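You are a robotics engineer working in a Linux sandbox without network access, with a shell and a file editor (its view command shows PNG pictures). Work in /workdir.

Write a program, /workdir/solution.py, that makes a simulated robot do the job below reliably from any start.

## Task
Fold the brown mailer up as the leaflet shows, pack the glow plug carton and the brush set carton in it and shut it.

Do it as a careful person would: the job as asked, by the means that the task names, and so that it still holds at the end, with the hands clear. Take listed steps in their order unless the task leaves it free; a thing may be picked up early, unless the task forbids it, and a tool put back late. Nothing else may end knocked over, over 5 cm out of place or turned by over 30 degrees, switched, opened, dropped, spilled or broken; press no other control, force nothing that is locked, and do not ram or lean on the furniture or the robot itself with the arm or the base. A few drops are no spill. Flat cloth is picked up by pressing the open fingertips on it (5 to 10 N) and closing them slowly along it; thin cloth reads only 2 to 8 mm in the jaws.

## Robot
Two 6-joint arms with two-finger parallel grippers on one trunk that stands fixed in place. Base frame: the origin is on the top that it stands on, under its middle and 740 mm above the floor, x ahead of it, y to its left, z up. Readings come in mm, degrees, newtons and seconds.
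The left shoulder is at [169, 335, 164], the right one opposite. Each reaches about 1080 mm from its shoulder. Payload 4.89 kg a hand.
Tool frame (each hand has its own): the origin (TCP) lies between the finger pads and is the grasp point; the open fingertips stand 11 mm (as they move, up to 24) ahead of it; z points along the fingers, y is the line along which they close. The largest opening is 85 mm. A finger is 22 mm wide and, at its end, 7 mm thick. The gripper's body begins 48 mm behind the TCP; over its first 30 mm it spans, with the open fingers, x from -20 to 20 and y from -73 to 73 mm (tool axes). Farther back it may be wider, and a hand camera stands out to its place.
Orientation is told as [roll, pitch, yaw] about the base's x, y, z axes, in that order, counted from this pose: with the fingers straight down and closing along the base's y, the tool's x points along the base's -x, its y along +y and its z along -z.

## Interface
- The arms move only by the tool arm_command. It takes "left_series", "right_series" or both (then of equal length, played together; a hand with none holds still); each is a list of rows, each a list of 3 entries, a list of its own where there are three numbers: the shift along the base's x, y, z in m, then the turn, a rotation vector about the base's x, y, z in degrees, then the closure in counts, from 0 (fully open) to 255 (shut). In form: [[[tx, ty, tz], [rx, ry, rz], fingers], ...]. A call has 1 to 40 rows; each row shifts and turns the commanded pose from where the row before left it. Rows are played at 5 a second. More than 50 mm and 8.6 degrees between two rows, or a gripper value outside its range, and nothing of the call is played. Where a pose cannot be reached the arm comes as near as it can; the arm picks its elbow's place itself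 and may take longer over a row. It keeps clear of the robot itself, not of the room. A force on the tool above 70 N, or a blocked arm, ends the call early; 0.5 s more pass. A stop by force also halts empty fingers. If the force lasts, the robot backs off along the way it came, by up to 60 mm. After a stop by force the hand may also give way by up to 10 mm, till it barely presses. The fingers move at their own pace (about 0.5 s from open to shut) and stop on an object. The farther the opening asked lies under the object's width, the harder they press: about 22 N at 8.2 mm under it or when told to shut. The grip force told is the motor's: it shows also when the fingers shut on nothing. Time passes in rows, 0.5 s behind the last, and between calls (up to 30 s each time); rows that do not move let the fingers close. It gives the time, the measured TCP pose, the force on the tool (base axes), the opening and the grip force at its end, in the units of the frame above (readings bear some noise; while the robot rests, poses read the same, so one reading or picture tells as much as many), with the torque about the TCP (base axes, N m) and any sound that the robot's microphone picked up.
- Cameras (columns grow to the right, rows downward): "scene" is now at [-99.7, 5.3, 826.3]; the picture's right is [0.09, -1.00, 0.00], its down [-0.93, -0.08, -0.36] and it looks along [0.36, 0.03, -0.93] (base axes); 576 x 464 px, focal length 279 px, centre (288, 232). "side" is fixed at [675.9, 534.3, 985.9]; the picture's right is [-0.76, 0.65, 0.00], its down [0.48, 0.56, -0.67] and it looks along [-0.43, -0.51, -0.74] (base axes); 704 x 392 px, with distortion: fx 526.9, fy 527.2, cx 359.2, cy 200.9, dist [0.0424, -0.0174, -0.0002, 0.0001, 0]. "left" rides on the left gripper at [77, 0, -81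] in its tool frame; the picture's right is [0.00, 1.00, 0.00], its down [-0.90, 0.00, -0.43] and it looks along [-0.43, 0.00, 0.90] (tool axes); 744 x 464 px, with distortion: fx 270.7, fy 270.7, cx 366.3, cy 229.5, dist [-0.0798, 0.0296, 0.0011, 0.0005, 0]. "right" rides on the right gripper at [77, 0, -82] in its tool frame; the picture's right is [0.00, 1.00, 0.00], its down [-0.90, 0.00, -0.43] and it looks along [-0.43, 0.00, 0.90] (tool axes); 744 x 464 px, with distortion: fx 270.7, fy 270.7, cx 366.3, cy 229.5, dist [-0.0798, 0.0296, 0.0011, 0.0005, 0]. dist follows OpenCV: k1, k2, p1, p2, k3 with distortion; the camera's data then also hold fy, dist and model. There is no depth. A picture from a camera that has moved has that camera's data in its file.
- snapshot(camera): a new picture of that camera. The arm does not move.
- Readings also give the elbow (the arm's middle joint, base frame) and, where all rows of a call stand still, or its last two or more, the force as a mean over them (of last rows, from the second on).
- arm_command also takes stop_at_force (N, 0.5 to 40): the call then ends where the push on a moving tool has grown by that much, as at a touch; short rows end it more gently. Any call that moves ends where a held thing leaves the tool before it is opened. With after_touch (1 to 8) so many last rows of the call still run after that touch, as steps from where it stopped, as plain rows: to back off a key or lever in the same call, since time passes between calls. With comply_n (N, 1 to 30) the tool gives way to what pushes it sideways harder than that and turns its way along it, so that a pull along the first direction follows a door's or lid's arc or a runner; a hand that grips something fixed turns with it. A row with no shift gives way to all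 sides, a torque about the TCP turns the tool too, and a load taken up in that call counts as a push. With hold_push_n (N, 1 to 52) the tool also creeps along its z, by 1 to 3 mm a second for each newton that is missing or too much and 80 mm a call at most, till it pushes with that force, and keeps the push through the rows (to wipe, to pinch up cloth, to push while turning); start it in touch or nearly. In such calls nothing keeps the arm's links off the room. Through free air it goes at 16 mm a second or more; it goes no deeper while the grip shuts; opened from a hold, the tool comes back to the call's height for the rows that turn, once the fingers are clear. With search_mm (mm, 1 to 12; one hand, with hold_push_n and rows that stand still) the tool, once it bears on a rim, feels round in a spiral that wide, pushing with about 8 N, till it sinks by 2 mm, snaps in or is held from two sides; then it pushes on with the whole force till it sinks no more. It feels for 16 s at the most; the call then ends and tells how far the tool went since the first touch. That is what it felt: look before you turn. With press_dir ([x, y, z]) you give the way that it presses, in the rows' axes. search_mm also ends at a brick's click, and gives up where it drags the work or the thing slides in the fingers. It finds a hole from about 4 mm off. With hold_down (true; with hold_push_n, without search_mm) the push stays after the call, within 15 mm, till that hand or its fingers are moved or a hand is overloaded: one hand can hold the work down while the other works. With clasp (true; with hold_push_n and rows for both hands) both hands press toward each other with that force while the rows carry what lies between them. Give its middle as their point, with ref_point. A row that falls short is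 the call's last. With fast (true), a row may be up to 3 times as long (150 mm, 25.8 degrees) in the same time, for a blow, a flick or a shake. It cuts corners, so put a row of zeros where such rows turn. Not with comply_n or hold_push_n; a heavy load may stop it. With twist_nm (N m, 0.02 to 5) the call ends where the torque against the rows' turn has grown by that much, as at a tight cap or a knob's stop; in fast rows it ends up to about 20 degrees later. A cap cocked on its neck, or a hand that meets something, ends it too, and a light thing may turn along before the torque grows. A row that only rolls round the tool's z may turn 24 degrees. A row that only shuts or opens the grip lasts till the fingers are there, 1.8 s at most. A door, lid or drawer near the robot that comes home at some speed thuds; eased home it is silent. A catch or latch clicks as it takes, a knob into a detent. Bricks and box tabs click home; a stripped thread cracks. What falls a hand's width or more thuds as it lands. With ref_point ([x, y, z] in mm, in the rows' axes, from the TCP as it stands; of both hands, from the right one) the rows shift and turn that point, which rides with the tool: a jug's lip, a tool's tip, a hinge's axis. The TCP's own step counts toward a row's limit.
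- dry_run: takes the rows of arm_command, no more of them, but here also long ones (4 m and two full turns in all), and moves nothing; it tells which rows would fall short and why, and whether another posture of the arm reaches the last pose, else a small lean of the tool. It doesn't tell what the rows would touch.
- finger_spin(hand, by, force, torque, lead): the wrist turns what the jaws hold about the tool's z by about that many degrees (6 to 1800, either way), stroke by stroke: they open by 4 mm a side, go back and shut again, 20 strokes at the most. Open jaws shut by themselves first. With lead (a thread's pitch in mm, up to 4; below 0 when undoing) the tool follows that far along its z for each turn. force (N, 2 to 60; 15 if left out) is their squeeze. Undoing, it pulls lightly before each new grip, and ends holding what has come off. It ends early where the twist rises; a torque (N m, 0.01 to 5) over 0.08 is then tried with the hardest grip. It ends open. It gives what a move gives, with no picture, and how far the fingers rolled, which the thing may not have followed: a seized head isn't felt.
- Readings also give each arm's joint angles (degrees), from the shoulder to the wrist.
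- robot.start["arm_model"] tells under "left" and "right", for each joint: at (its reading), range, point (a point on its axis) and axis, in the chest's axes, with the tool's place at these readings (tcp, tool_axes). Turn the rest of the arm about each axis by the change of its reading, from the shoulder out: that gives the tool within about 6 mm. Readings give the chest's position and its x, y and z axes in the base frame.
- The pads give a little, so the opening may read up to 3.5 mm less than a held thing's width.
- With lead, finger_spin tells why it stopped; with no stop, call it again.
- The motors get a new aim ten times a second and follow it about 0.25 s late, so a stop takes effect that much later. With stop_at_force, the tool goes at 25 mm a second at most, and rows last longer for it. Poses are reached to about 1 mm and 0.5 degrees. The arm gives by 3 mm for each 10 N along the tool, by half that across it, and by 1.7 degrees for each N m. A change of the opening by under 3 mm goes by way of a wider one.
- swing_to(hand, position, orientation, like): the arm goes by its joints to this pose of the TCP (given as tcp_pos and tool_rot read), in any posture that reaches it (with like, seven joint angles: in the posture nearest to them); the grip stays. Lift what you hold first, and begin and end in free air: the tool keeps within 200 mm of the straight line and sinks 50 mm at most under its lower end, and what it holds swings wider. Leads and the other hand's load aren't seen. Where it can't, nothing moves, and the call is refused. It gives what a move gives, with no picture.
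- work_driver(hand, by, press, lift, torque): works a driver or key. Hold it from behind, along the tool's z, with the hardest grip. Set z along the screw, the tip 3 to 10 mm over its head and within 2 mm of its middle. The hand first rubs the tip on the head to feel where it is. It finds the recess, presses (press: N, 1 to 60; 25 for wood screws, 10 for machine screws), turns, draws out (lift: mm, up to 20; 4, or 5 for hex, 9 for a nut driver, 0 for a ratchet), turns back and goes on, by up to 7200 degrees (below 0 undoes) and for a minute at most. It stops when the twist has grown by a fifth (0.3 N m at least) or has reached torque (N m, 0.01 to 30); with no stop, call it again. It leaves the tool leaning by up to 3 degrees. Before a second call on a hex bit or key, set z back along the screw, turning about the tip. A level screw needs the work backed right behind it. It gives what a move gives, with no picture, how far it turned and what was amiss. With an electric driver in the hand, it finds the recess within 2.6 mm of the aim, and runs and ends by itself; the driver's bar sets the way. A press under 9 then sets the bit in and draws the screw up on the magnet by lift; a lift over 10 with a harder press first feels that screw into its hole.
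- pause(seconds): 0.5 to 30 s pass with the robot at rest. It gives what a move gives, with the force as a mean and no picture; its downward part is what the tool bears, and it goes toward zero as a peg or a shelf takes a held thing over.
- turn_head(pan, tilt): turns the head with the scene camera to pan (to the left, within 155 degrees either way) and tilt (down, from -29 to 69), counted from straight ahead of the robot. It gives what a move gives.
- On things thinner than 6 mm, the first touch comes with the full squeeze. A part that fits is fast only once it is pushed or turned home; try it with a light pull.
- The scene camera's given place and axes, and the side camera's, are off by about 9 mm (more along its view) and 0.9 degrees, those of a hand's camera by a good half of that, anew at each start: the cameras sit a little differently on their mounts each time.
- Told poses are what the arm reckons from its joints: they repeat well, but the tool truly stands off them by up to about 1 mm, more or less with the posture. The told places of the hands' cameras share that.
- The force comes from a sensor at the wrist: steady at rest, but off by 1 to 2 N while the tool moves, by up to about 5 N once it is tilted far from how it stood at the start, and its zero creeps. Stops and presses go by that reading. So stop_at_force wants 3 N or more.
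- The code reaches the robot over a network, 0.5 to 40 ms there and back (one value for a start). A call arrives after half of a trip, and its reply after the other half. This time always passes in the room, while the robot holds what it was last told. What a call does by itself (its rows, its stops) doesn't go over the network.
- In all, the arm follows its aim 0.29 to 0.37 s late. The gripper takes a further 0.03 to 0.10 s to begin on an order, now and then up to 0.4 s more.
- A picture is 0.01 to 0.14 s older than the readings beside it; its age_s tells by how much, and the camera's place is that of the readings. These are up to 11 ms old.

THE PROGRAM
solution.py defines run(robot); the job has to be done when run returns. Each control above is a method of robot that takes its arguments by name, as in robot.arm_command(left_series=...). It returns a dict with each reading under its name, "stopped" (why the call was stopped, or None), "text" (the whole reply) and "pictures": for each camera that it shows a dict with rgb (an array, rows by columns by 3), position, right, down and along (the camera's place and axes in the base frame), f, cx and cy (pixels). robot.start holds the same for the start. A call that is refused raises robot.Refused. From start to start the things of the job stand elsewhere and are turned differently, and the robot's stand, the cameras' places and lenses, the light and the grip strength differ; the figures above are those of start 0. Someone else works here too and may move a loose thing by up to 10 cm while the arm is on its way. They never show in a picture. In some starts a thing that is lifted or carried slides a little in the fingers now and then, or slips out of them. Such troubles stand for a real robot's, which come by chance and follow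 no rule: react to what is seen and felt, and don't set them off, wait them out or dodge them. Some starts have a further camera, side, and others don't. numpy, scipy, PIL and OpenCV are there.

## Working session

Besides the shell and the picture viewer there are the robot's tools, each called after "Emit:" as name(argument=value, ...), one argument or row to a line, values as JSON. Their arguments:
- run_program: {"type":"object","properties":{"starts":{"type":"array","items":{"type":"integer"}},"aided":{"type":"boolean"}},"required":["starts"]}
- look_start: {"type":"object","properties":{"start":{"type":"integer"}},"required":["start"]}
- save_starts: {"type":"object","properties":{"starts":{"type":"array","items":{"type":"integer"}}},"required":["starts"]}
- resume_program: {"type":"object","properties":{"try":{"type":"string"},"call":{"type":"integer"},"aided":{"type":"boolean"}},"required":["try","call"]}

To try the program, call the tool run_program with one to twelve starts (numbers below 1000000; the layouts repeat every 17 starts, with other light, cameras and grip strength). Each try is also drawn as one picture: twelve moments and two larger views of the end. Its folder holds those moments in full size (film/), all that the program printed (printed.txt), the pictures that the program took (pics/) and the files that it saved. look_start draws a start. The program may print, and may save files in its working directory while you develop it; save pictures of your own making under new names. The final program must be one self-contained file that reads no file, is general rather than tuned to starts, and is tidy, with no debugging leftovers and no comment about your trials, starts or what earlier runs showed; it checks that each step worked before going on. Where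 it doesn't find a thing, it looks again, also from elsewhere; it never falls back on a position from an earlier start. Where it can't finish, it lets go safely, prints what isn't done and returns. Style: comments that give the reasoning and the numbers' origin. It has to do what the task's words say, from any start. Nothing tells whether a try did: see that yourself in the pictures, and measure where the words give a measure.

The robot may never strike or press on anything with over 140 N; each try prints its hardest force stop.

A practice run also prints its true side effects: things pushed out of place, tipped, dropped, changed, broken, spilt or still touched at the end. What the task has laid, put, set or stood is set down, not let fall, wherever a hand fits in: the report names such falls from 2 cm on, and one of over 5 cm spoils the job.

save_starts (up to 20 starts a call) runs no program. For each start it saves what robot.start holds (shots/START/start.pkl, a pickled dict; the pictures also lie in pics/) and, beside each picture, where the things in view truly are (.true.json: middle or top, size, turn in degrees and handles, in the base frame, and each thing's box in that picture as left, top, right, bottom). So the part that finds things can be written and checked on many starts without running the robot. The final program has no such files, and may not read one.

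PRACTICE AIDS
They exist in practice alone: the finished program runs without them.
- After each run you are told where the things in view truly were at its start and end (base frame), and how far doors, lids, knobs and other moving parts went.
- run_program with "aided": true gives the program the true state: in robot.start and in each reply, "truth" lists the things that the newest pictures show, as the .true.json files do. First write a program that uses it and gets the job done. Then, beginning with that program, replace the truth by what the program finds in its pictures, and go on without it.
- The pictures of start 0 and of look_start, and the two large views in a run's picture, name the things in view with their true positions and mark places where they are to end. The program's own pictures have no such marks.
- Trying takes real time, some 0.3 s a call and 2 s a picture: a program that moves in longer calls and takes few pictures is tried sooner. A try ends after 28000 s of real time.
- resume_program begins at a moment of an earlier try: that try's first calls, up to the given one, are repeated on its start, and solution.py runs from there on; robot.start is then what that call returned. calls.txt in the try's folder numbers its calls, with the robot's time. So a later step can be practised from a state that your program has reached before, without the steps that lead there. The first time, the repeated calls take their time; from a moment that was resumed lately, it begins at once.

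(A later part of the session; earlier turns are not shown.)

```bash
cd /workdir; cat src/c_moves.py
```

```text
# ---------------------------------------------------------------- the hand movements of each fold
# All are given in the mailer's frame, with the working hand on its +Y side.

# A crease springs back to 0.6 of the angle at which it was held for some seconds, so each is
# held at about 152 degrees to stand square afterwards. Only the tuck is spared that: the lid has
# no latch and stays shut by the friction of the tuck, which must keep its spring.
DWELL = 6
STANDING = {'front': 88, 'back': 88, 'tuck': 35}
EARS = ('back ear', 'front ear')
FLAP = ('outer', 'top', 'inner')
EDGE = {'front': 65, 'tuck': 58}


def rest_pose(hand):
    """Out of the other arm's way, leaning so that the camera sees the work past the fingers."""
    return Pose(vec(300, SIGN[hand] * 330, 300), -SIGN[hand] * 90, vec(0, SIGN[hand] * 35, 0), 0)


def idle_poses(hand):
    """At rest, or swung outwards so that the other arm can reach in beside this one's foot."""
    s = SIGN[hand]
    return [rest_pose(hand)] + [Pose(vec(60, s * 420, 380) + 370 * heading(s * a), s * (a + 200), 0 * UP, 0) for a in (0, 55, 110)]


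def against(f, panel, folds, point, cam, lean=(0, 0)):
    """The shut fingertips (22 x 14 mm) laid against the outside of a panel, at this flat point."""
    rotation, shift = placed(folds)[panel]
    outward = -rotation[:, 2]
    along = outward @ tool_axes(cam, vec(*lean, 0))
    reach = 11 * abs(along[0]) + 7 * abs(along[1]) + 12 * max(0, along[2])
    return f.tip(rotation @ vec(*point, 0) + shift + reach * outward, cam, 0, lean)


def edge_pose(f, panel, y, cam, u, a=0):
    """The side of the shut fingertips at u from the hinge of a panel's free edge that stands at angle a."""
    hinge, azimuth = {'front': (-54, 180), 'tuck': (224, 0)}[panel]
    out = heading(azimuth)
    point = vec(hinge, y, CARD / 2) + (u * cosd(a) + 1.8 * sind(a)) * out + (u * sind(a) - 1.8 * cosd(a)) * UP
    return f.tip(point, cam, 0, a / 5 * out[:2], off=(-11 * np.sign(cosd(cam - azimuth)), 0))


# The blank's inner corners, where a fingertip cannot slide off, and the way into each.
NOOKS = (((236, 82.5), 225), ((67.5, 145.5), 225), ((-67.5, 145.5), 315))


def push_way(f, nook, direction, length, cam):
    """Shoving the flat blank by an inner corner, the fingertips just clear of the table."""
    spot, inward = vec(*nook[0], 1.2), heading(nook[1])
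    start = f.tip(spot - 9 * inward, cam)
    return [raised(start, 40), start, f.tip(spot, cam), f.tip(spot + length * heading(direction), cam)]


def edge_hold(f, panel, y):
    """On the base, in line with the push on that edge, leaning away from it."""
    return f.tip((35, y, CARD), 90, 0, (4, 0)) if panel == 'front' else f.tip((-25, y, CARD), 90, 0, (-12, 0))


def front_grip(f, front, y, w=0):
    """Pinching the front wall as it stands."""
    return f.tip((-54 - 28 * cosd(front), y, CARD / 2 + 28 * sind(front)), 90, w, (front - 90, 0))


def tuck_grip(f, back, lid, slant, y, w=0, r=16, aside=0):
    """Pinching the tuck r from its crease; slant is its angle from the table, aside counts outwards."""
    rotation, shift = placed({'back': back, 'lid': lid})['lid']
    crease = rotation @ vec(224, y, CARD / 2) + shift
    tips = crease + r * vec(cosd(slant), 0, sind(slant)) + aside * vec(sind(slant), 0, -cosd(slant))
    return f.tip(tips, 90, w, (90 - slant, 0))


def tuck_catch(f, y):
    """The tuck has sprung back to some 30 degrees: the outer finger gets under it and draws it up."""
    closing = [tuck_grip(f, 0, 0, 62, y, w, 16 + w / 3, max(0, w / 2 - 4)) for w in (48, 36, 24, 12, 0)]
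    return [withdrawn(closing[0], 60), *closing]


def flap_hold(f, y):
    """On the far side flap, beyond the ears, so that a wall can lie over the base."""
    return f.tip((0, y, CARD), -90, 60, (0, (y + 205) * -0.6))


def back_sweep(f, cam):
    def at(a, r):
        return against(f, 'back', {'back': a}, (54 + r, 35), cam)
    start = f.tip((250, 35, 70), cam)
    there = [raised(start, 130), start] + [at(a, 156) for a in steps(32, 128, 8)]
    there += [at(128, 100), at(130, 50), at(142, 50), at(154, 50)]
    back = [at(140, 50), at(128, 50), at(126, 156)] + [at(a, 156) for a in steps(118, 78, 8)]
    return there, back + [raised(back[-1], 70)]


def front_sweep(f, cam):
    def at(a):
        return against(f, 'front', {'front': a}, (-54 - 50, 35), cam, (-15, 0))
    start = f.tip((-132, 35, 10), cam, 0, (-15, 0))
    there = [withdrawn(start, 90), start] + [at(a) for a in steps(35, 154, 10)]
    return there, [at(a) for a in (135, 115, 95, 75)] + [withdrawn(at(70), 60)]


def ear_sweep(f, ear):
    x, lean = (82, (-18, 42)) if ear == 'back ear' else (-80, (-8, 25))

    def at(a):
        return against(f, (ear, 1), {**STANDING, (ear, 1): a}, (x, 127), 180, lean)
    start = f.tip((np.sign(x) * 92, 150, 28), 180, 0, lean)
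    there = [withdrawn(start, 70), start] + [at(a) for a in steps(-25, 153, 12)]
    return there, [at(a) for a in (135, 115, 95, 75)] + [withdrawn(at(70), 70)]


def wing_sweep(f):
    lean = (-32, 35)

    def at(a):
        return against(f, ('wing', 1), {**STANDING, ('wing', 1): a}, (164, 122), 180, lean)
    start = f.tip((88, 130, 112), 180, 0, lean)
    there = [withdrawn(start, 90), start] + [at(a) for a in steps(-20, 153, 12)]
    return there, [at(a) for a in (135, 115, 95, 75)] + [withdrawn(at(70), 70)]


def clamp_pose(f, z=CARD, w=0, tilt=0):
    """Pinching the front wall down at its foot; tilt rocks the mailer about its far side."""
    arm = vec(0, 40.5, z)
    return f.tip(vec(-54, -90.5, 0) + turn(vec(tilt, 0, 0)) @ arm, -90, w, (0, -tilt))


def clamp_way(f):
    """In from the front, where the knuckles pass the tuck."""
    return [f.tip((-90, -50, 130), -90, 32), f.tip((-75, -50, 82), -90, 32), clamp_pose(f, 76, 32), clamp_pose(f, 8, 32)]


def roll_way(f):
    """One finger raises the side flap, tips it over the ears and draws it down inside, the other
    backing the wall. It keeps its place on the card: dragged inwards, a fingertip folds up."""
    def at(y, z, w=30, lean=20, back=7):
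        return f.tip((-20, y, z), 180, w, (-6, lean), off=(0, -w / 2 - back))

    def about(y, z, a, r):
        """The spot r from the hinge (y, z) on the outside of card that stands at angle a."""
        return y + r * cosd(a) + 1.5 * sind(a), z + r * sind(a) - 1.5 * cosd(a)
    enter = [at(245, 110, 0), at(245, 13, 0), at(219, 13, 0)]
    rise = [at(83 + 136 * cosd(a), 136 * sind(a) - 20, 0 if a < 35 else 30) for a in steps(16, 65, 7)]
    rise += [at(*about(90.5, 1.5, a, r)) for a, r in ((72, 108), (80, 103), (88, 100))]
    tip = [at(*about(90.5, 66.5, a, 34), 30, 29 - a / 10) for a in steps(100, 160, 15)]
    tip += [at(*about(84, 67, a, 20.5), w, lean, 0)
            for a, w, lean in ((170, 30, 12), (185, 30, 12), (200, 30, 11), (215, 30, 9), (232, 30, 6))]
    home = [lock_pose(f, 42, 30, 10, 81), lock_pose(f, 34, 34, 22, 80), lock_pose(f, 26, 34, 35, 80)]
    home += [lock_pose(f, z, w, 35, y) for z, w, y in ((26, 27, 83), (27.5, 20, 85), (29, 13, 86.5), (31, 0, 87.3))]
    return enter, rise, tip, home


def lock_pose(f, z, w, lean=35, y=87.3):
    """Astride the side wall, leaning so far that the palm meets its top before the fingertips meet the base."""
    return f.tip((-21 + 1.5 * lean, y, z), 180, w, (-lean, 0))


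def nudge_way(f):
    """A fingertip behind the wing rocks the back wall forward: it then settles at its most upright."""
    return [f.tip((x, 108, z), 180) for x, z in ((105, 215), (105, 135), (56, 135), (100, 135), (100, 215))]


def rim_hold(f):
    """On the outer half of the far side wall's top, outside the wing's path."""
    return f.tip((5, -92, 68), -90, 0, (0, -15), off=(-3, 0))


def fork_pose(f, lid, tuck, w=38, hinge=(53, 66.5)):
    """Fingers astride the lid's front corner: one sets the lid's angle, one the tuck's."""
    lean = np.interp(lid, (0, 55, 80), (24, -8, 0))
    corner = vec(*hinge) + 105 * vec(-sind(lid), cosd(lid))
    normals = np.array([(cosd(a), sind(a)) for a in (lid, lid + tuck)])
    across = normals @ vec(cosd(lean), -sind(lean))
    x, z = np.linalg.solve(normals, normals @ corner + CARD / 2 - across * vec(w, -w) / 2)
    return f.tip((x, 0, z), 90, w, (lean, 0))


Carton = namedtuple('Carton', 'name colour size')
CARTONS = (Carton('glow plug carton', 'yellow', (110, 52, 18)), Carton('brush set carton', 'blue', (78, 48, 19)))


def carton_grasp(f, carton, cam, lean, shut=False):
    """Across the carton's width, the fingertips 7 mm over the table; f has X along the carton."""
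    open_ = f.tip((0, 0, 7 + 11 * sind(abs(lean))), cam, carton.size[1], (lean, 0))
    return open_._replace(w=0 if shut else carton.size[1] + 24)


def carton_corners(carton):
    return vec(*carton.size) * vec((1, 1, 0), (1, -1, 0), (-1, -1, 0), (-1, 1, 0)) / 2


def carton_shove(f, carton, direction, length, cam, lean):
    """The shut fingers push through the carton's middle."""
    ahead = heading(direction)
    touch = -(abs(ahead) @ carton.size / 2 + 9) * ahead + (5 + 11 * sind(norm(lean))) * UP
    start, end = (f.tip(touch + by * ahead, cam, 0, lean) for by in (-12, length))
    return [raised(start, 45), start, end, raised(f.tip(touch + (length - 12) * ahead, cam, 0, lean), 45)]


def pack_pose(f, carton, cam, lean, z):
    """The grasp, for a carton whose underside is at z, lying along the box. The hand tips forward
    a little so that its knuckles pass the lid."""
    held = carton_grasp(Frame(0, 0, 90), carton, cam, lean)
    axes = tool_axes(held.cam, held.lean)
    tips = held.tcp + tip_length(carton.size[1]) * axes[:, 2] + vec(-2, 0, z)
    return f.tip(tips, held.cam, carton.size[1], (-6, lean))._replace(w=0)


# What each step asks of the arms, for the planner: the holding hand's pose, and telling poses of
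# the working hand, each with the folds that the mailer has then.

def front_edge_needs(f, folds, y, cam):
    return edge_hold(f, 'front', y), [(edge_pose(f, 'front', y, cam, 73), folds),
                                      (edge_pose(f, 'front', y, cam, 65, 80), {**folds, 'front': 80})]


def tuck_edge_needs(f, folds, y, cam):
    return edge_hold(f, 'tuck', y), [(edge_pose(f, 'tuck', y, cam, 66), folds),
                                     (tuck_catch(f, y)[1], {**folds, 'tuck': 60}),
                                     (tuck_grip(f, 75, 0, 90, y), {**folds, 'back': 75, 'tuck': 15})]


def back_needs(f, folds, y, cam):
    there = back_sweep(f, cam)[0]
    return flap_hold(f, y), [(there[i], {**folds, 'back': a}) for i, a in ((1, 31), (8, 80), (14, 128), (-1, 154))]


def front_needs(f, folds, y, cam):
    there = front_sweep(f, cam)[0]
    return flap_hold(f, y), [(there[1], folds), (there[-1], {**folds, 'front': 154})]


def side_needs(f, folds):
    enter, rise, tip, home = roll_way(f)
    poses = [way[i] for way in (ear_sweep(f, EARS[0])[0], ear_sweep(f, EARS[1])[0], wing_sweep(f)[0]) for i in (1, 9, -1)]
    poses += [enter[1], tip[4], home[0], lock_pose(f, 1, 0)]
    return clamp_pose(f), [(pose, folds) for pose in poses] + [(rise[4], {**folds, ('outer', 1): 45})]


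def pack_needs(f, folds):
    return None, [(pack_pose(f, CARTONS[0], cam, 0, z), folds) for cam, z in ((0, 15), (0, 110))]


def shut_needs(f, folds):
    return rim_hold(f), [(fork_pose(f, lid, 115), {**folds, 'lid': lid, 'tuck': 115}) for lid in (0, 55, 80)]


def front_grip_needs(f, folds, y):
    return None, [(front_grip(f, np.clip(folds['front'], 55, 90), y, 30), folds)]


def tuck_grip_needs(f, folds, y):
    return None, [(tuck_grip(f, folds['back'], 0, np.clip(folds['back'] + folds['tuck'], 62, 110), y, 30, 22), folds)]


OPTIONS = {front_edge_needs: [(y, cam) for y in (28, -28, 58, -58) for cam in (180, 0)],
           tuck_edge_needs: [(y, cam) for y in (0, 42, -42) for cam in (0, 180)],
           back_needs: [(y, cam) for y in (-205, -175) for cam in (90, -90)],
           front_needs: [(y, cam) for y in (-205, -175) for cam in (90, -90)],
           side_needs: [()], pack_needs: [()], shut_needs: [()],
           front_grip_needs: [(26,), (-26,), (58,), (-58,)], tuck_grip_needs: [(0,)]}
```

```bash
cd /workdir; cat src/d_see.py src/e_plan.py
```

```text
# ---------------------------------------------------------------- pictures

def colour_masks(rgb):
    """Hues as measured: mat 170-188, card 30-35, yellow carton 38-46, blue carton 215-219."""
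    hsv = cv2.cvtColor(cv2.GaussianBlur(rgb, (0, 0), 0.8).astype(np.float32) / 255, cv2.COLOR_RGB2HSV)
    hue, saturation, value = np.moveaxis(hsv, 2, 0)
    return {'mat': (abs(hue - 177) < 22) & (saturation > 0.14),
            'card': (abs(hue - 31) < 14) & (saturation > 0.24) & (saturation < 0.57),
            'white': (saturation < 0.2) & (value > 1.15 * np.median(value)),
            'yellow': (abs(hue - 44) < 12) & (saturation > 0.57),
            'blue': (abs(hue - 220) < 12) & (saturation > 0.42)}


class View:
    """A picture with its camera, its colours and the pixels that the robot itself hides."""

    def __init__(self, name, picture, links):
        self.name, self.rgb = name, np.ascontiguousarray(picture['rgb'], np.uint8)
        self.position = vec(*picture['position'])
        self.axes = np.array([picture[k] for k in ('right', 'down', 'along')], float).T
        self.focal = vec(picture['f'], picture.get('fy', picture['f']))
        self.centre, self.dist = vec(picture['cx'], picture['cy']), picture.get('dist', np.zeros(5))
        self.picture, self.links = picture, links
        self.masks = colour_masks(self.rgb)
        hidden = np.zeros(self.rgb.shape[:2], np.uint8)
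        for first, last, radius in zip(*links):
            balls = first + np.linspace(0, 1, 30)[:, None] * (last - first)
            for ball in balls[norm(balls - self.position) > radius + 25]:
                rays = ball + (radius + 8) * BALL
                pixels, ahead = self.project(rays, clip=True)
                if ahead.any():
                    cv2.fillConvexPoly(hidden, cv2.convexHull(pixels[ahead].astype(np.int32)), 1)
        self.masks['clear'] = hidden == 0

    def project(self, points, error=np.zeros(6), clip=False):
        """Pixels of these points, and which are in the picture. error: the mount's shift and turn."""
        local = ((points - self.position) @ self.axes - error[:3]) @ turn(error[3:])
        ahead = local[..., 2] > 5
        flat = local[..., :2] / np.maximum(local[..., 2:], 5)
        x, y, rr = flat[..., 0], flat[..., 1], np.minimum(dot(flat, flat), 3.5)
        k1, k2, p1, p2, k3 = self.dist
        flat = flat * (1 + rr * (k1 + rr * (k2 + rr * k3)))[..., None]
        flat += np.stack([2 * p1 * x * y + p2 * (rr + 2 * x * x), p1 * (rr + 2 * y * y) + 2 * p2 * x * y], -1)
        pixels = self.centre + self.focal * flat - 0.5
        size = vec(*self.rgb.shape[1::-1])
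        return pixels, ahead if clip else ahead & ((pixels > 2) & (pixels < size - 3)).all(-1)

    def shows(self, points, colour, error=np.zeros(6)):
        pixels, inside = self.project(points, error)
        column, row = np.moveaxis(np.where(inside[..., None], pixels + 0.5, 0).astype(int), -1, 0)
        return inside & self.masks['clear'][row, column] & self.masks[colour][row, column]


BALL = np.array([cosd(up) * heading(a) + sind(up) * UP for up in range(-75, 90, 30) for a in range(0, 360, 30)])

# ---------------------------------------------------------------- the table and what stands on it

CELL = 5
CORNER = vec(-500, -850, 0)
PLAN = CORNER + CELL * np.moveaxis(np.indices((270, 340, 1)), 0, -1)[:, :, 0]


def filled(points):
    """The convex hull of these points, on the plan."""
    mask = np.zeros(PLAN.shape[:2], np.uint8)
    cells = np.round((points - CORNER)[:, 1::-1] / CELL).astype(np.int32)
    return cv2.fillConvexPoly(mask, cv2.convexHull(cells), 1) > 0


def blobs(mask, least):
    """The patches of a plan mask that are larger than `least` square millimetres, largest first."""
    labels, count = ndimage.label(mask)
    sizes = np.bincount(labels.ravel())
    return [labels == i for i in sorted(range(1, count + 1), key=lambda i: -sizes[i]) if sizes[i] * CELL ** 2 > least]


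def grown(mask, by):
    return ndimage.distance_transform_edt(~mask) * CELL <= by


def lookup(field, points):
    cells = np.round((points - CORNER) / CELL).astype(int)
    return field[tuple(np.clip(cells[..., i], 0, n - 1) for i, n in enumerate(field.shape))]


class Room:
    """Where the table ends and how far everything else is from any point above it."""

    def __init__(self, views, covered):
        """covered: the part of the plan that the mailer and the cartons cover."""
        def seen(colour):
            return np.any([view.shows(PLAN, colour) for view in views], 0)
        self.mat = ndimage.binary_opening(seen('mat'), iterations=2)
        near = [patch for patch in blobs(self.mat, 8000) if norm(PLAN[patch]).min() < 600]
        if not near:
            raise Trouble('the table was not found')
        table = filled(PLAN[np.any(near, 0)])
        self.inside = CELL * (ndimage.distance_transform_edt(table) - ndimage.distance_transform_edt(~table))
        strange = seen('clear') & ~seen('mat') & ~grown(covered, 15) & (self.inside > 25)
        self.height = np.zeros(table.shape)
        # The leaflet leans back from its foot by 36 degrees; the other things count as 110 mm high.
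        sheets = blobs(ndimage.binary_opening(strange & seen('white')), 3000)
        if sheets:
            pieces = [sheet for sheet in sheets if norm(PLAN[sheet].mean(0) - PLAN[sheets[0]].mean(0)) < 380]
            leaflet = filled(PLAN[np.any(pieces, 0)])
            self.height = np.minimum(ndimage.distance_transform_edt(leaflet) * CELL * 1.38, 270)
            strange &= ~grown(leaflet, 25)
        for patch in blobs(ndimage.binary_opening(strange, iterations=3), 1500):
            self.height[patch] = 110
        self.arrange([])

    def arrange(self, footprints, blank=None):
        """Work the distances out anew, with cartons and the flat blank on these parts of the plan."""
        height = np.max([self.height] + [25 * footprint for footprint in footprints], 0)
        solid = height[..., None] > CELL * np.arange(66)
        taken = height > 0 if blank is None else (height > 0) | blank
        self.flat = CELL * ndimage.distance_transform_edt(~taken) - CELL / 2
        self.free = CELL * ndimage.distance_transform_edt(~solid).astype(np.float32) - CELL / 2
# ---------------------------------------------------------------- planning where to work
# The arms' common reach is small, so the mailer is slid to a fit place for each step. A place is
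# rated by its least margin in mm; a joint's degrees count as about what the tool moves for them.

Step = namedtuple('Step', 'needs folds sides hands', defaults=((1, -1), HANDS))
Way = namedtuple('Way', 'margin hand s option')
Grasp = namedtuple('Grasp', 'hand idle cam lean')
HOPELESS, ENOUGH, AMPLE = -15, 8, 25
GRID_STEP, GRID_CORNER, GRID_SHAPE = vec(18, 18, 10), vec(0, -252, -180), (22, 29, 36)
NODES = np.indices(GRID_SHAPE).reshape(3, -1).T
PLACES = GRID_CORNER + GRID_STEP * NODES
# A degree's turn moves the blank's rim by about 3 mm.
EFFORT = vec(1, 1, 3)


def choices(step):
    return [(hand, s, option) for option in OPTIONS[step.needs] for s in step.sides for hand in step.hands]


def mirrored(folds, s):
    return {(name[0], s * name[1]) if isinstance(name, tuple) else name: a for name, a in folds.items()}


def spread_out(points, count):
    """So many of the points, as far apart as may be."""
    chosen = list(points[:1])
    while 0 < len(chosen) < count:
        chosen.append(points[norm(points[:, None] - np.array(chosen)).min(1).argmax()])
    return np.array(chosen).reshape(-1, 3)


def some(links, rows, columns=slice(None)):
    return links[0][rows, columns], links[1][rows, columns], links[2][columns]


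def between(one, other, count):
    """Places on the straight way from one to the other, turning the short way round."""
    change = other - one
    return one + np.linspace(0, 1, count)[:, None] * vec(*change[:2], wrap(change[2]))


def effort(one, other):
    change = other - one
    change[..., 2] = wrap(change[..., 2])
    return norm(change * EFFORT)


def aloofness(spots):
    """How far outside the stretch of table on which the mailer is slid and turned."""
    return abs(spots[..., 1]) - 380


def shoved(f, spot, shift):
    """Where a push at a spot takes the flat blank: friction acts about its centre of area, at a mean 130 mm."""
    place = f.place
    for _ in range(10):
        at, centre = carried(place[None], [spot * vec(1, f.s, 0), (65, 0, 0)])[0]
        spin = np.degrees(np.cross(at - centre, shift / 10)[2] / (130 ** 2 + dot(at - centre, at - centre)))
        place = at + shift / 10 + turn(spin * UP) @ (place * vec(1, 1, 0) - at) + (place[2] + spin) * UP
    return place


class Planner:
    def __init__(self, room):
        self.room, self.shapes = room, {}

    def shape(self, folds):
        """The mailer's points, and a few of those that stand up: what lies flat passes under the robot."""
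        key = str(sorted(folds.items(), key=str))
        if key not in self.shapes:
            points = card_points(folds)
            self.shapes[key] = points, spread_out(points[points[:, 2] > 12], 22)
        return self.shapes[key]

    def arm_margin(self, hand, pose, places=HERE):
        """The joints' limits are 159 (elbow, where the arm meets itself) and 175 (roll)."""
        arm = posture(hand, pose, places)
        margin = np.min([5 * (156 - arm.elbow), 2 * (arm.elbow - 15), 3 * (170 - abs(arm.roll))], 0)
        live = margin > HOPELESS
        first, last, radii = some(arm.links, live, slice(5, None))
        clear = np.minimum(lookup(self.room.free, first), lookup(self.room.free, last)) - radii
        tips = carried(places[live], [withdrawn(pose, -tip_length(pose.w)).tcp])[:, 0]
        margin[live] = np.min([margin[live], clear.min(1), lookup(self.room.free, tips) - 12,
                               gap(some(arm.links, live, slice(4, None)), MAST, 8),
                               gap(some(arm.links, live, slice(7, None)), some(arm.links, live, slice(3)), 20)], 0)
        return margin, arm.links

    def margins(self, needs, folds, hand, s, option, places):
        f = Frame(0, 0, 0, s)
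        hold, work = needs(f, mirrored(folds, s), *option)
        base = np.pad(PANELS['base'].outline, ((0, 0), (0, 1)))
        margin = lookup(self.room.inside, carried(places, base)).min(1) + 5
        if hold is None:
            other = posture(OTHER[hand], rest_pose(OTHER[hand]), 0 * places).links
        else:
            held, other = self.arm_margin(OTHER[hand], hold, places)
            margin = np.min([margin, held, lookup(self.room.inside, carried(places, [hold.tcp])[:, 0]) - 25], 0)
        for pose, shape in work:
            live = np.flatnonzero(margin > HOPELESS)
            own, links = self.arm_margin(hand, pose, places[live])
            margin[live] = np.minimum(margin[live], own)
            links, live = some(links, own > HOPELESS), live[own > HOPELESS]
            if not len(live):
                break
            points, high = (carried(places[live], f.world(p)) for p in self.shape(shape))
            found = [margin[live], gap(links, some(other, live), GUARDS), lookup(self.room.free, points).min(1) + 5]
            if high.shape[1]:
                for thing in (MAST, some(links, slice(None), slice(7)), some(other, live, slice(7))):
                    found.append(ball_gap(high, thing))
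            margin[live] = np.min(found, 0)
        return np.clip(margin, HOPELESS, AMPLE)

    def ways(self, step, f):
        """The ways to do a step with the mailer where it is, best first."""
        return sorted((Way(self.margins(step.needs, step.folds, *way, f.place[None])[0], *way) for way in choices(step)),
                      key=lambda way: -way.margin)

    def best_margins(self, step, places):
        best = np.full(len(places), float(HOPELESS))
        for way in choices(step):
            lacking = best < AMPLE
            if lacking.any():
                best[lacking] = np.maximum(best[lacking], self.margins(step.needs, step.folds, *way, places[lacking]))
        return best

    def costs_from(self, place, margin):
        """The cost of sliding from the place to each node of the grid, dear where the margin is small."""
        toll = np.where(margin > HOPELESS / 2, 1 + (np.maximum(0, 12 - margin) / 3) ** 2, np.inf)
        near = np.argsort(effort(place, PLACES))[:8]
        links = [(np.full(8, len(PLACES)), near, (effort(place, PLACES[near]) + 1) * np.minimum(toll[near], 200))]
        for step in np.indices((3, 3, 3)).reshape(3, -1).T - 1:
            if step.any():
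                to = np.ravel_multi_index((NODES + step).T, GRID_SHAPE, mode=('clip', 'clip', 'wrap'))
                at = np.flatnonzero(np.isfinite(toll[to]) & ((NODES[to] - NODES)[:, :2] == step[:2]).all(1))
                links.append((at, to[at], norm(step * GRID_STEP * EFFORT) * toll[to[at]]))
        at, to, cost = (np.concatenate(part) for part in zip(*links))
        costs, before = dijkstra(sparse.csr_matrix((cost, (at, to)), (len(PLACES) + 1,) * 2),
                                 indices=len(PLACES), return_predecessors=True)
        return costs[:-1], before

    def slide(self, handle, step, then, f):
        """How to take hold of the mailer and through which places to slide it for a step; None if
        that gains nothing. Places near the middle, and those that suit the next step too, come first."""
        best, found = self.ways(step, f)[0].margin - 22, None
        rated = np.full(len(PLACES), np.nan)
        for grip in [way for way in self.ways(Step(handle, step.folds), f) if way.margin > -3][:5]:
            if best > AMPLE - 10:
                break
            costs, before = self.costs_from(f.place, self.margins(handle, step.folds, *grip[1:], PLACES))
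            loss = costs / 100 + np.maximum(0, abs(PLACES[:, 1]) - 110) / 15 + max(0, ENOUGH - grip.margin)
            for batch in np.array_split(np.argsort(loss), 40):
                batch = batch[AMPLE - loss[batch] > best]
                if not len(batch):
                    break
                new = batch[np.isnan(rated[batch])]
                rated[new] = self.best_margins(step, PLACES[new])
                rated[new[rated[new] < 3]] = -np.inf
                if then:
                    new = new[rated[new] - loss[new] > best]
                    rated[new] -= np.maximum(0, 15 - self.best_margins(then, PLACES[new])) / 3
                node = batch[np.argmax(rated[batch] - loss[batch])]
                if rated[node] - loss[node] > best:
                    best, path = rated[node] - loss[node], [node]
                    while before[path[0]] < len(PLACES):
                        path.insert(0, before[path[0]])
                    found = grip, [f.place, *PLACES[path]]
        return found and (found[0], self.straightened(handle, step.folds, *found))

    def straightened(self, handle, folds, grip, places):
        """Leave out the places that a straight slide passes just as safely."""
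        margin = self.margins(handle, folds, *grip[1:], np.array(places))
        kept = [0]
        while kept[-1] < len(places) - 1:
            i = kept[-1]
            kept.append(next((k for k in range(len(places) - 1, i + 1, -1)
                              if self.margins(handle, folds, *grip[1:], between(places[i], places[k], 25)).min()
                              >= min(12, margin[i:k + 1].min()) - 1), i + 1))
        return [places[i] for i in kept]

    def push(self, f, steps_wanted):
        """The shove of the flat blank after which one of these steps is best done: hand and poses."""
        pushes = []
        for s, nook, turned, length in itertools.product((1, -1), NOOKS, (-35, 0, 35), (25, 50, 80, 120)):
            g = f.side(s)
            after = shoved(g, vec(*nook[0], 0), length * g.axes @ heading(nook[1] + turned))
            ways = [(hand, push_way(g, nook, nook[1] + turned, length, cam)) for hand in HANDS for cam in (0, 180)]
            reach = [self.free_margin(hand, way[1::2])[0] for hand, way in ways]
            # On its way the blank must come no nearer to anything than it is.
            clear = lookup(self.room.free, carried(between(f.place, after, 6), self.shape({})[0])).min(1)
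            if max(reach) > 3 and clear.min() >= min(clear[0] - 3, 10):
                pushes.append((after, length, ways[int(np.argmax(reach))]))
        if pushes:
            places, lengths, ways = zip(*pushes)
            # A shove ends some 10 mm and 5 degrees off what is foreseen, so its neighbours count too.
            misses = vec(10, 10, 5) * np.vstack([HERE, np.eye(3), -np.eye(3)])
            around = (np.array(places)[:, None] + misses).reshape(-1, 3)
            score = np.max([self.best_margins(step, around) for step in steps_wanted], 0)
            return ways[int(np.argmax(score.reshape(len(places), -1).mean(1) - np.array(lengths) / 30))]

    def free_margin(self, hand, poses, other=None, places=HERE):
        """For these poses, carried to each of the places, with the other hand at the given pose or at rest."""
        other = posture(OTHER[hand], other or rest_pose(OTHER[hand]), 0 * places).links
        margin = np.full(len(places), float(AMPLE))
        for pose in poses:
            own, links = self.arm_margin(hand, pose, places)
            margin = np.min([margin, own, gap(links, other, GUARDS)], 0)
        return margin

    def grasps(self, carton, places):
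        """For a carton at each of the places, the ways to pick it up and what each is worth."""
        ways, worth = [], []
        for hand, cam, lean in itertools.product(HANDS, (0, 180), (0, 15, -15, 30, -30)):
            grasp = carton_grasp(Frame(0, 0, 0), carton, cam, lean)
            for i, idle in enumerate(idle_poses(OTHER[hand])):
                margin = self.free_margin(hand, [grasp, raised(grasp, 45)], idle, places)
                ways.append(Grasp(hand, idle, cam, lean))
                worth.append(np.where(margin > 0, 10 + np.minimum(margin, 15) - abs(lean) / 6 - i, margin))
        return ways, np.array(worth)

    def parking(self, carton, grasp):
        """A free spot outside the folding's stretch, on the hand's own side if may be; or None."""
        room = self.room
        free = room.mat & (room.inside > 55) & (room.flat > 90)
        spots = PLAN[::4, ::4][free[::4, ::4]]
        spots = spots[(spots[:, 0] > 100) & (aloofness(spots) > 0) & (norm(abs(spots) - vec(60, 420, 0)) > 200)]
        spots = np.vstack([spots + turned * UP for turned in range(0, 360, 20)])
        held = carton_grasp(Frame(0, 0, 0), carton, grasp.cam, grasp.lean)
        margin = self.free_margin(grasp.hand, [held, raised(held, 45)], None, spots)
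        roll = abs(posture(grasp.hand, held, spots).roll)
        score = 4 * margin - roll / 5 - norm(spots[:, :2] - vec(300, SIGN[grasp.hand] * 480)) / 6
        return spots[np.argmax(np.where(margin > 5, score, -np.inf))] if (margin > 5).any() else None

    def nudges(self, carton, place):
        """The shoves that bring a carton from beside an arm's foot to where it can be picked up, best first."""
        f = Frame(*place)
        shoves = list(itertools.product((0, 90, 180, 270), (40, 70, 100)))
        after = np.array([place + length * heading(f.angle + way) for way, length in shoves])
        outward = f.local(f.origin + heading(atand(place[1] - 420 * np.sign(place[1]), place[0] - 60)))[:2]
        found = []
        for (way, length), there, worth in zip(shoves, after, self.grasps(carton, after)[1].max(0)):
            passed = carried(between(place, there, 5), carton_corners(carton))
            clear = lookup(self.room.flat, passed).min(1)
            if clear.min() < min(clear[0] - 3, 10) or lookup(self.room.inside, there) < 45:
                continue
            for hand, cam, lean in itertools.product(HANDS, (90, -90, 0, 180), (0, 20, 35)):
                poses = carton_shove(f, carton, way, length, way + cam, lean * outward)
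                for i, idle in enumerate(idle_poses(OTHER[hand])):
                    margin = self.free_margin(hand, poses[:3], idle)[0]
                    if margin > -8:
                        found.append((worth + min(margin, 10) - length / 20 - i / 2 - 2 * (cam % 180 == 0), hand, idle, poses))
        return [nudge[1:] for nudge in sorted(found, key=lambda nudge: -nudge[0])]

    def routes(self, hand, start, goal, other, card, heights):
        """Up, across and down: first the ways that keep clear of the robot, the room and the card's points."""
        def over(pose, height):
            least, top = min(5, self.free_margin(hand, [pose], other)[0] - 3), 0
            for rise in steps(0, max(0, height - pose.tcp[2]), 40)[1:]:
                if self.free_margin(hand, [raised(pose, rise)], other)[0] < least:
                    break
                top = rise
            return raised(pose, top)
        tight = []
        for via, height in itertools.product((None, (330, 0), (400, SIGN[hand] * 280), (220, 0), (480, 0)), heights):
            way = [over(start, height), over(goal, height)]
            if via:
                way.insert(1, blend(*(unwound(hand, pose) for pose in way), 0.5)._replace(tcp=vec(*via, height)))
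            poses = sampled(hand, way, 45, 20)[:-1]
            margin = self.free_margin(hand, poses, other)[0]
            if len(card) and poses:
                margin = min(margin, *(ball_gap(card[None], posture(hand, pose).links)[0] for pose in poses))
            if margin >= 5:
                yield [*way, goal]
            elif margin > HOPELESS:
                tight.append((margin, [*way, goal]))
        yield from (way for _, way in sorted(tight, key=lambda route: -route[0]))
```

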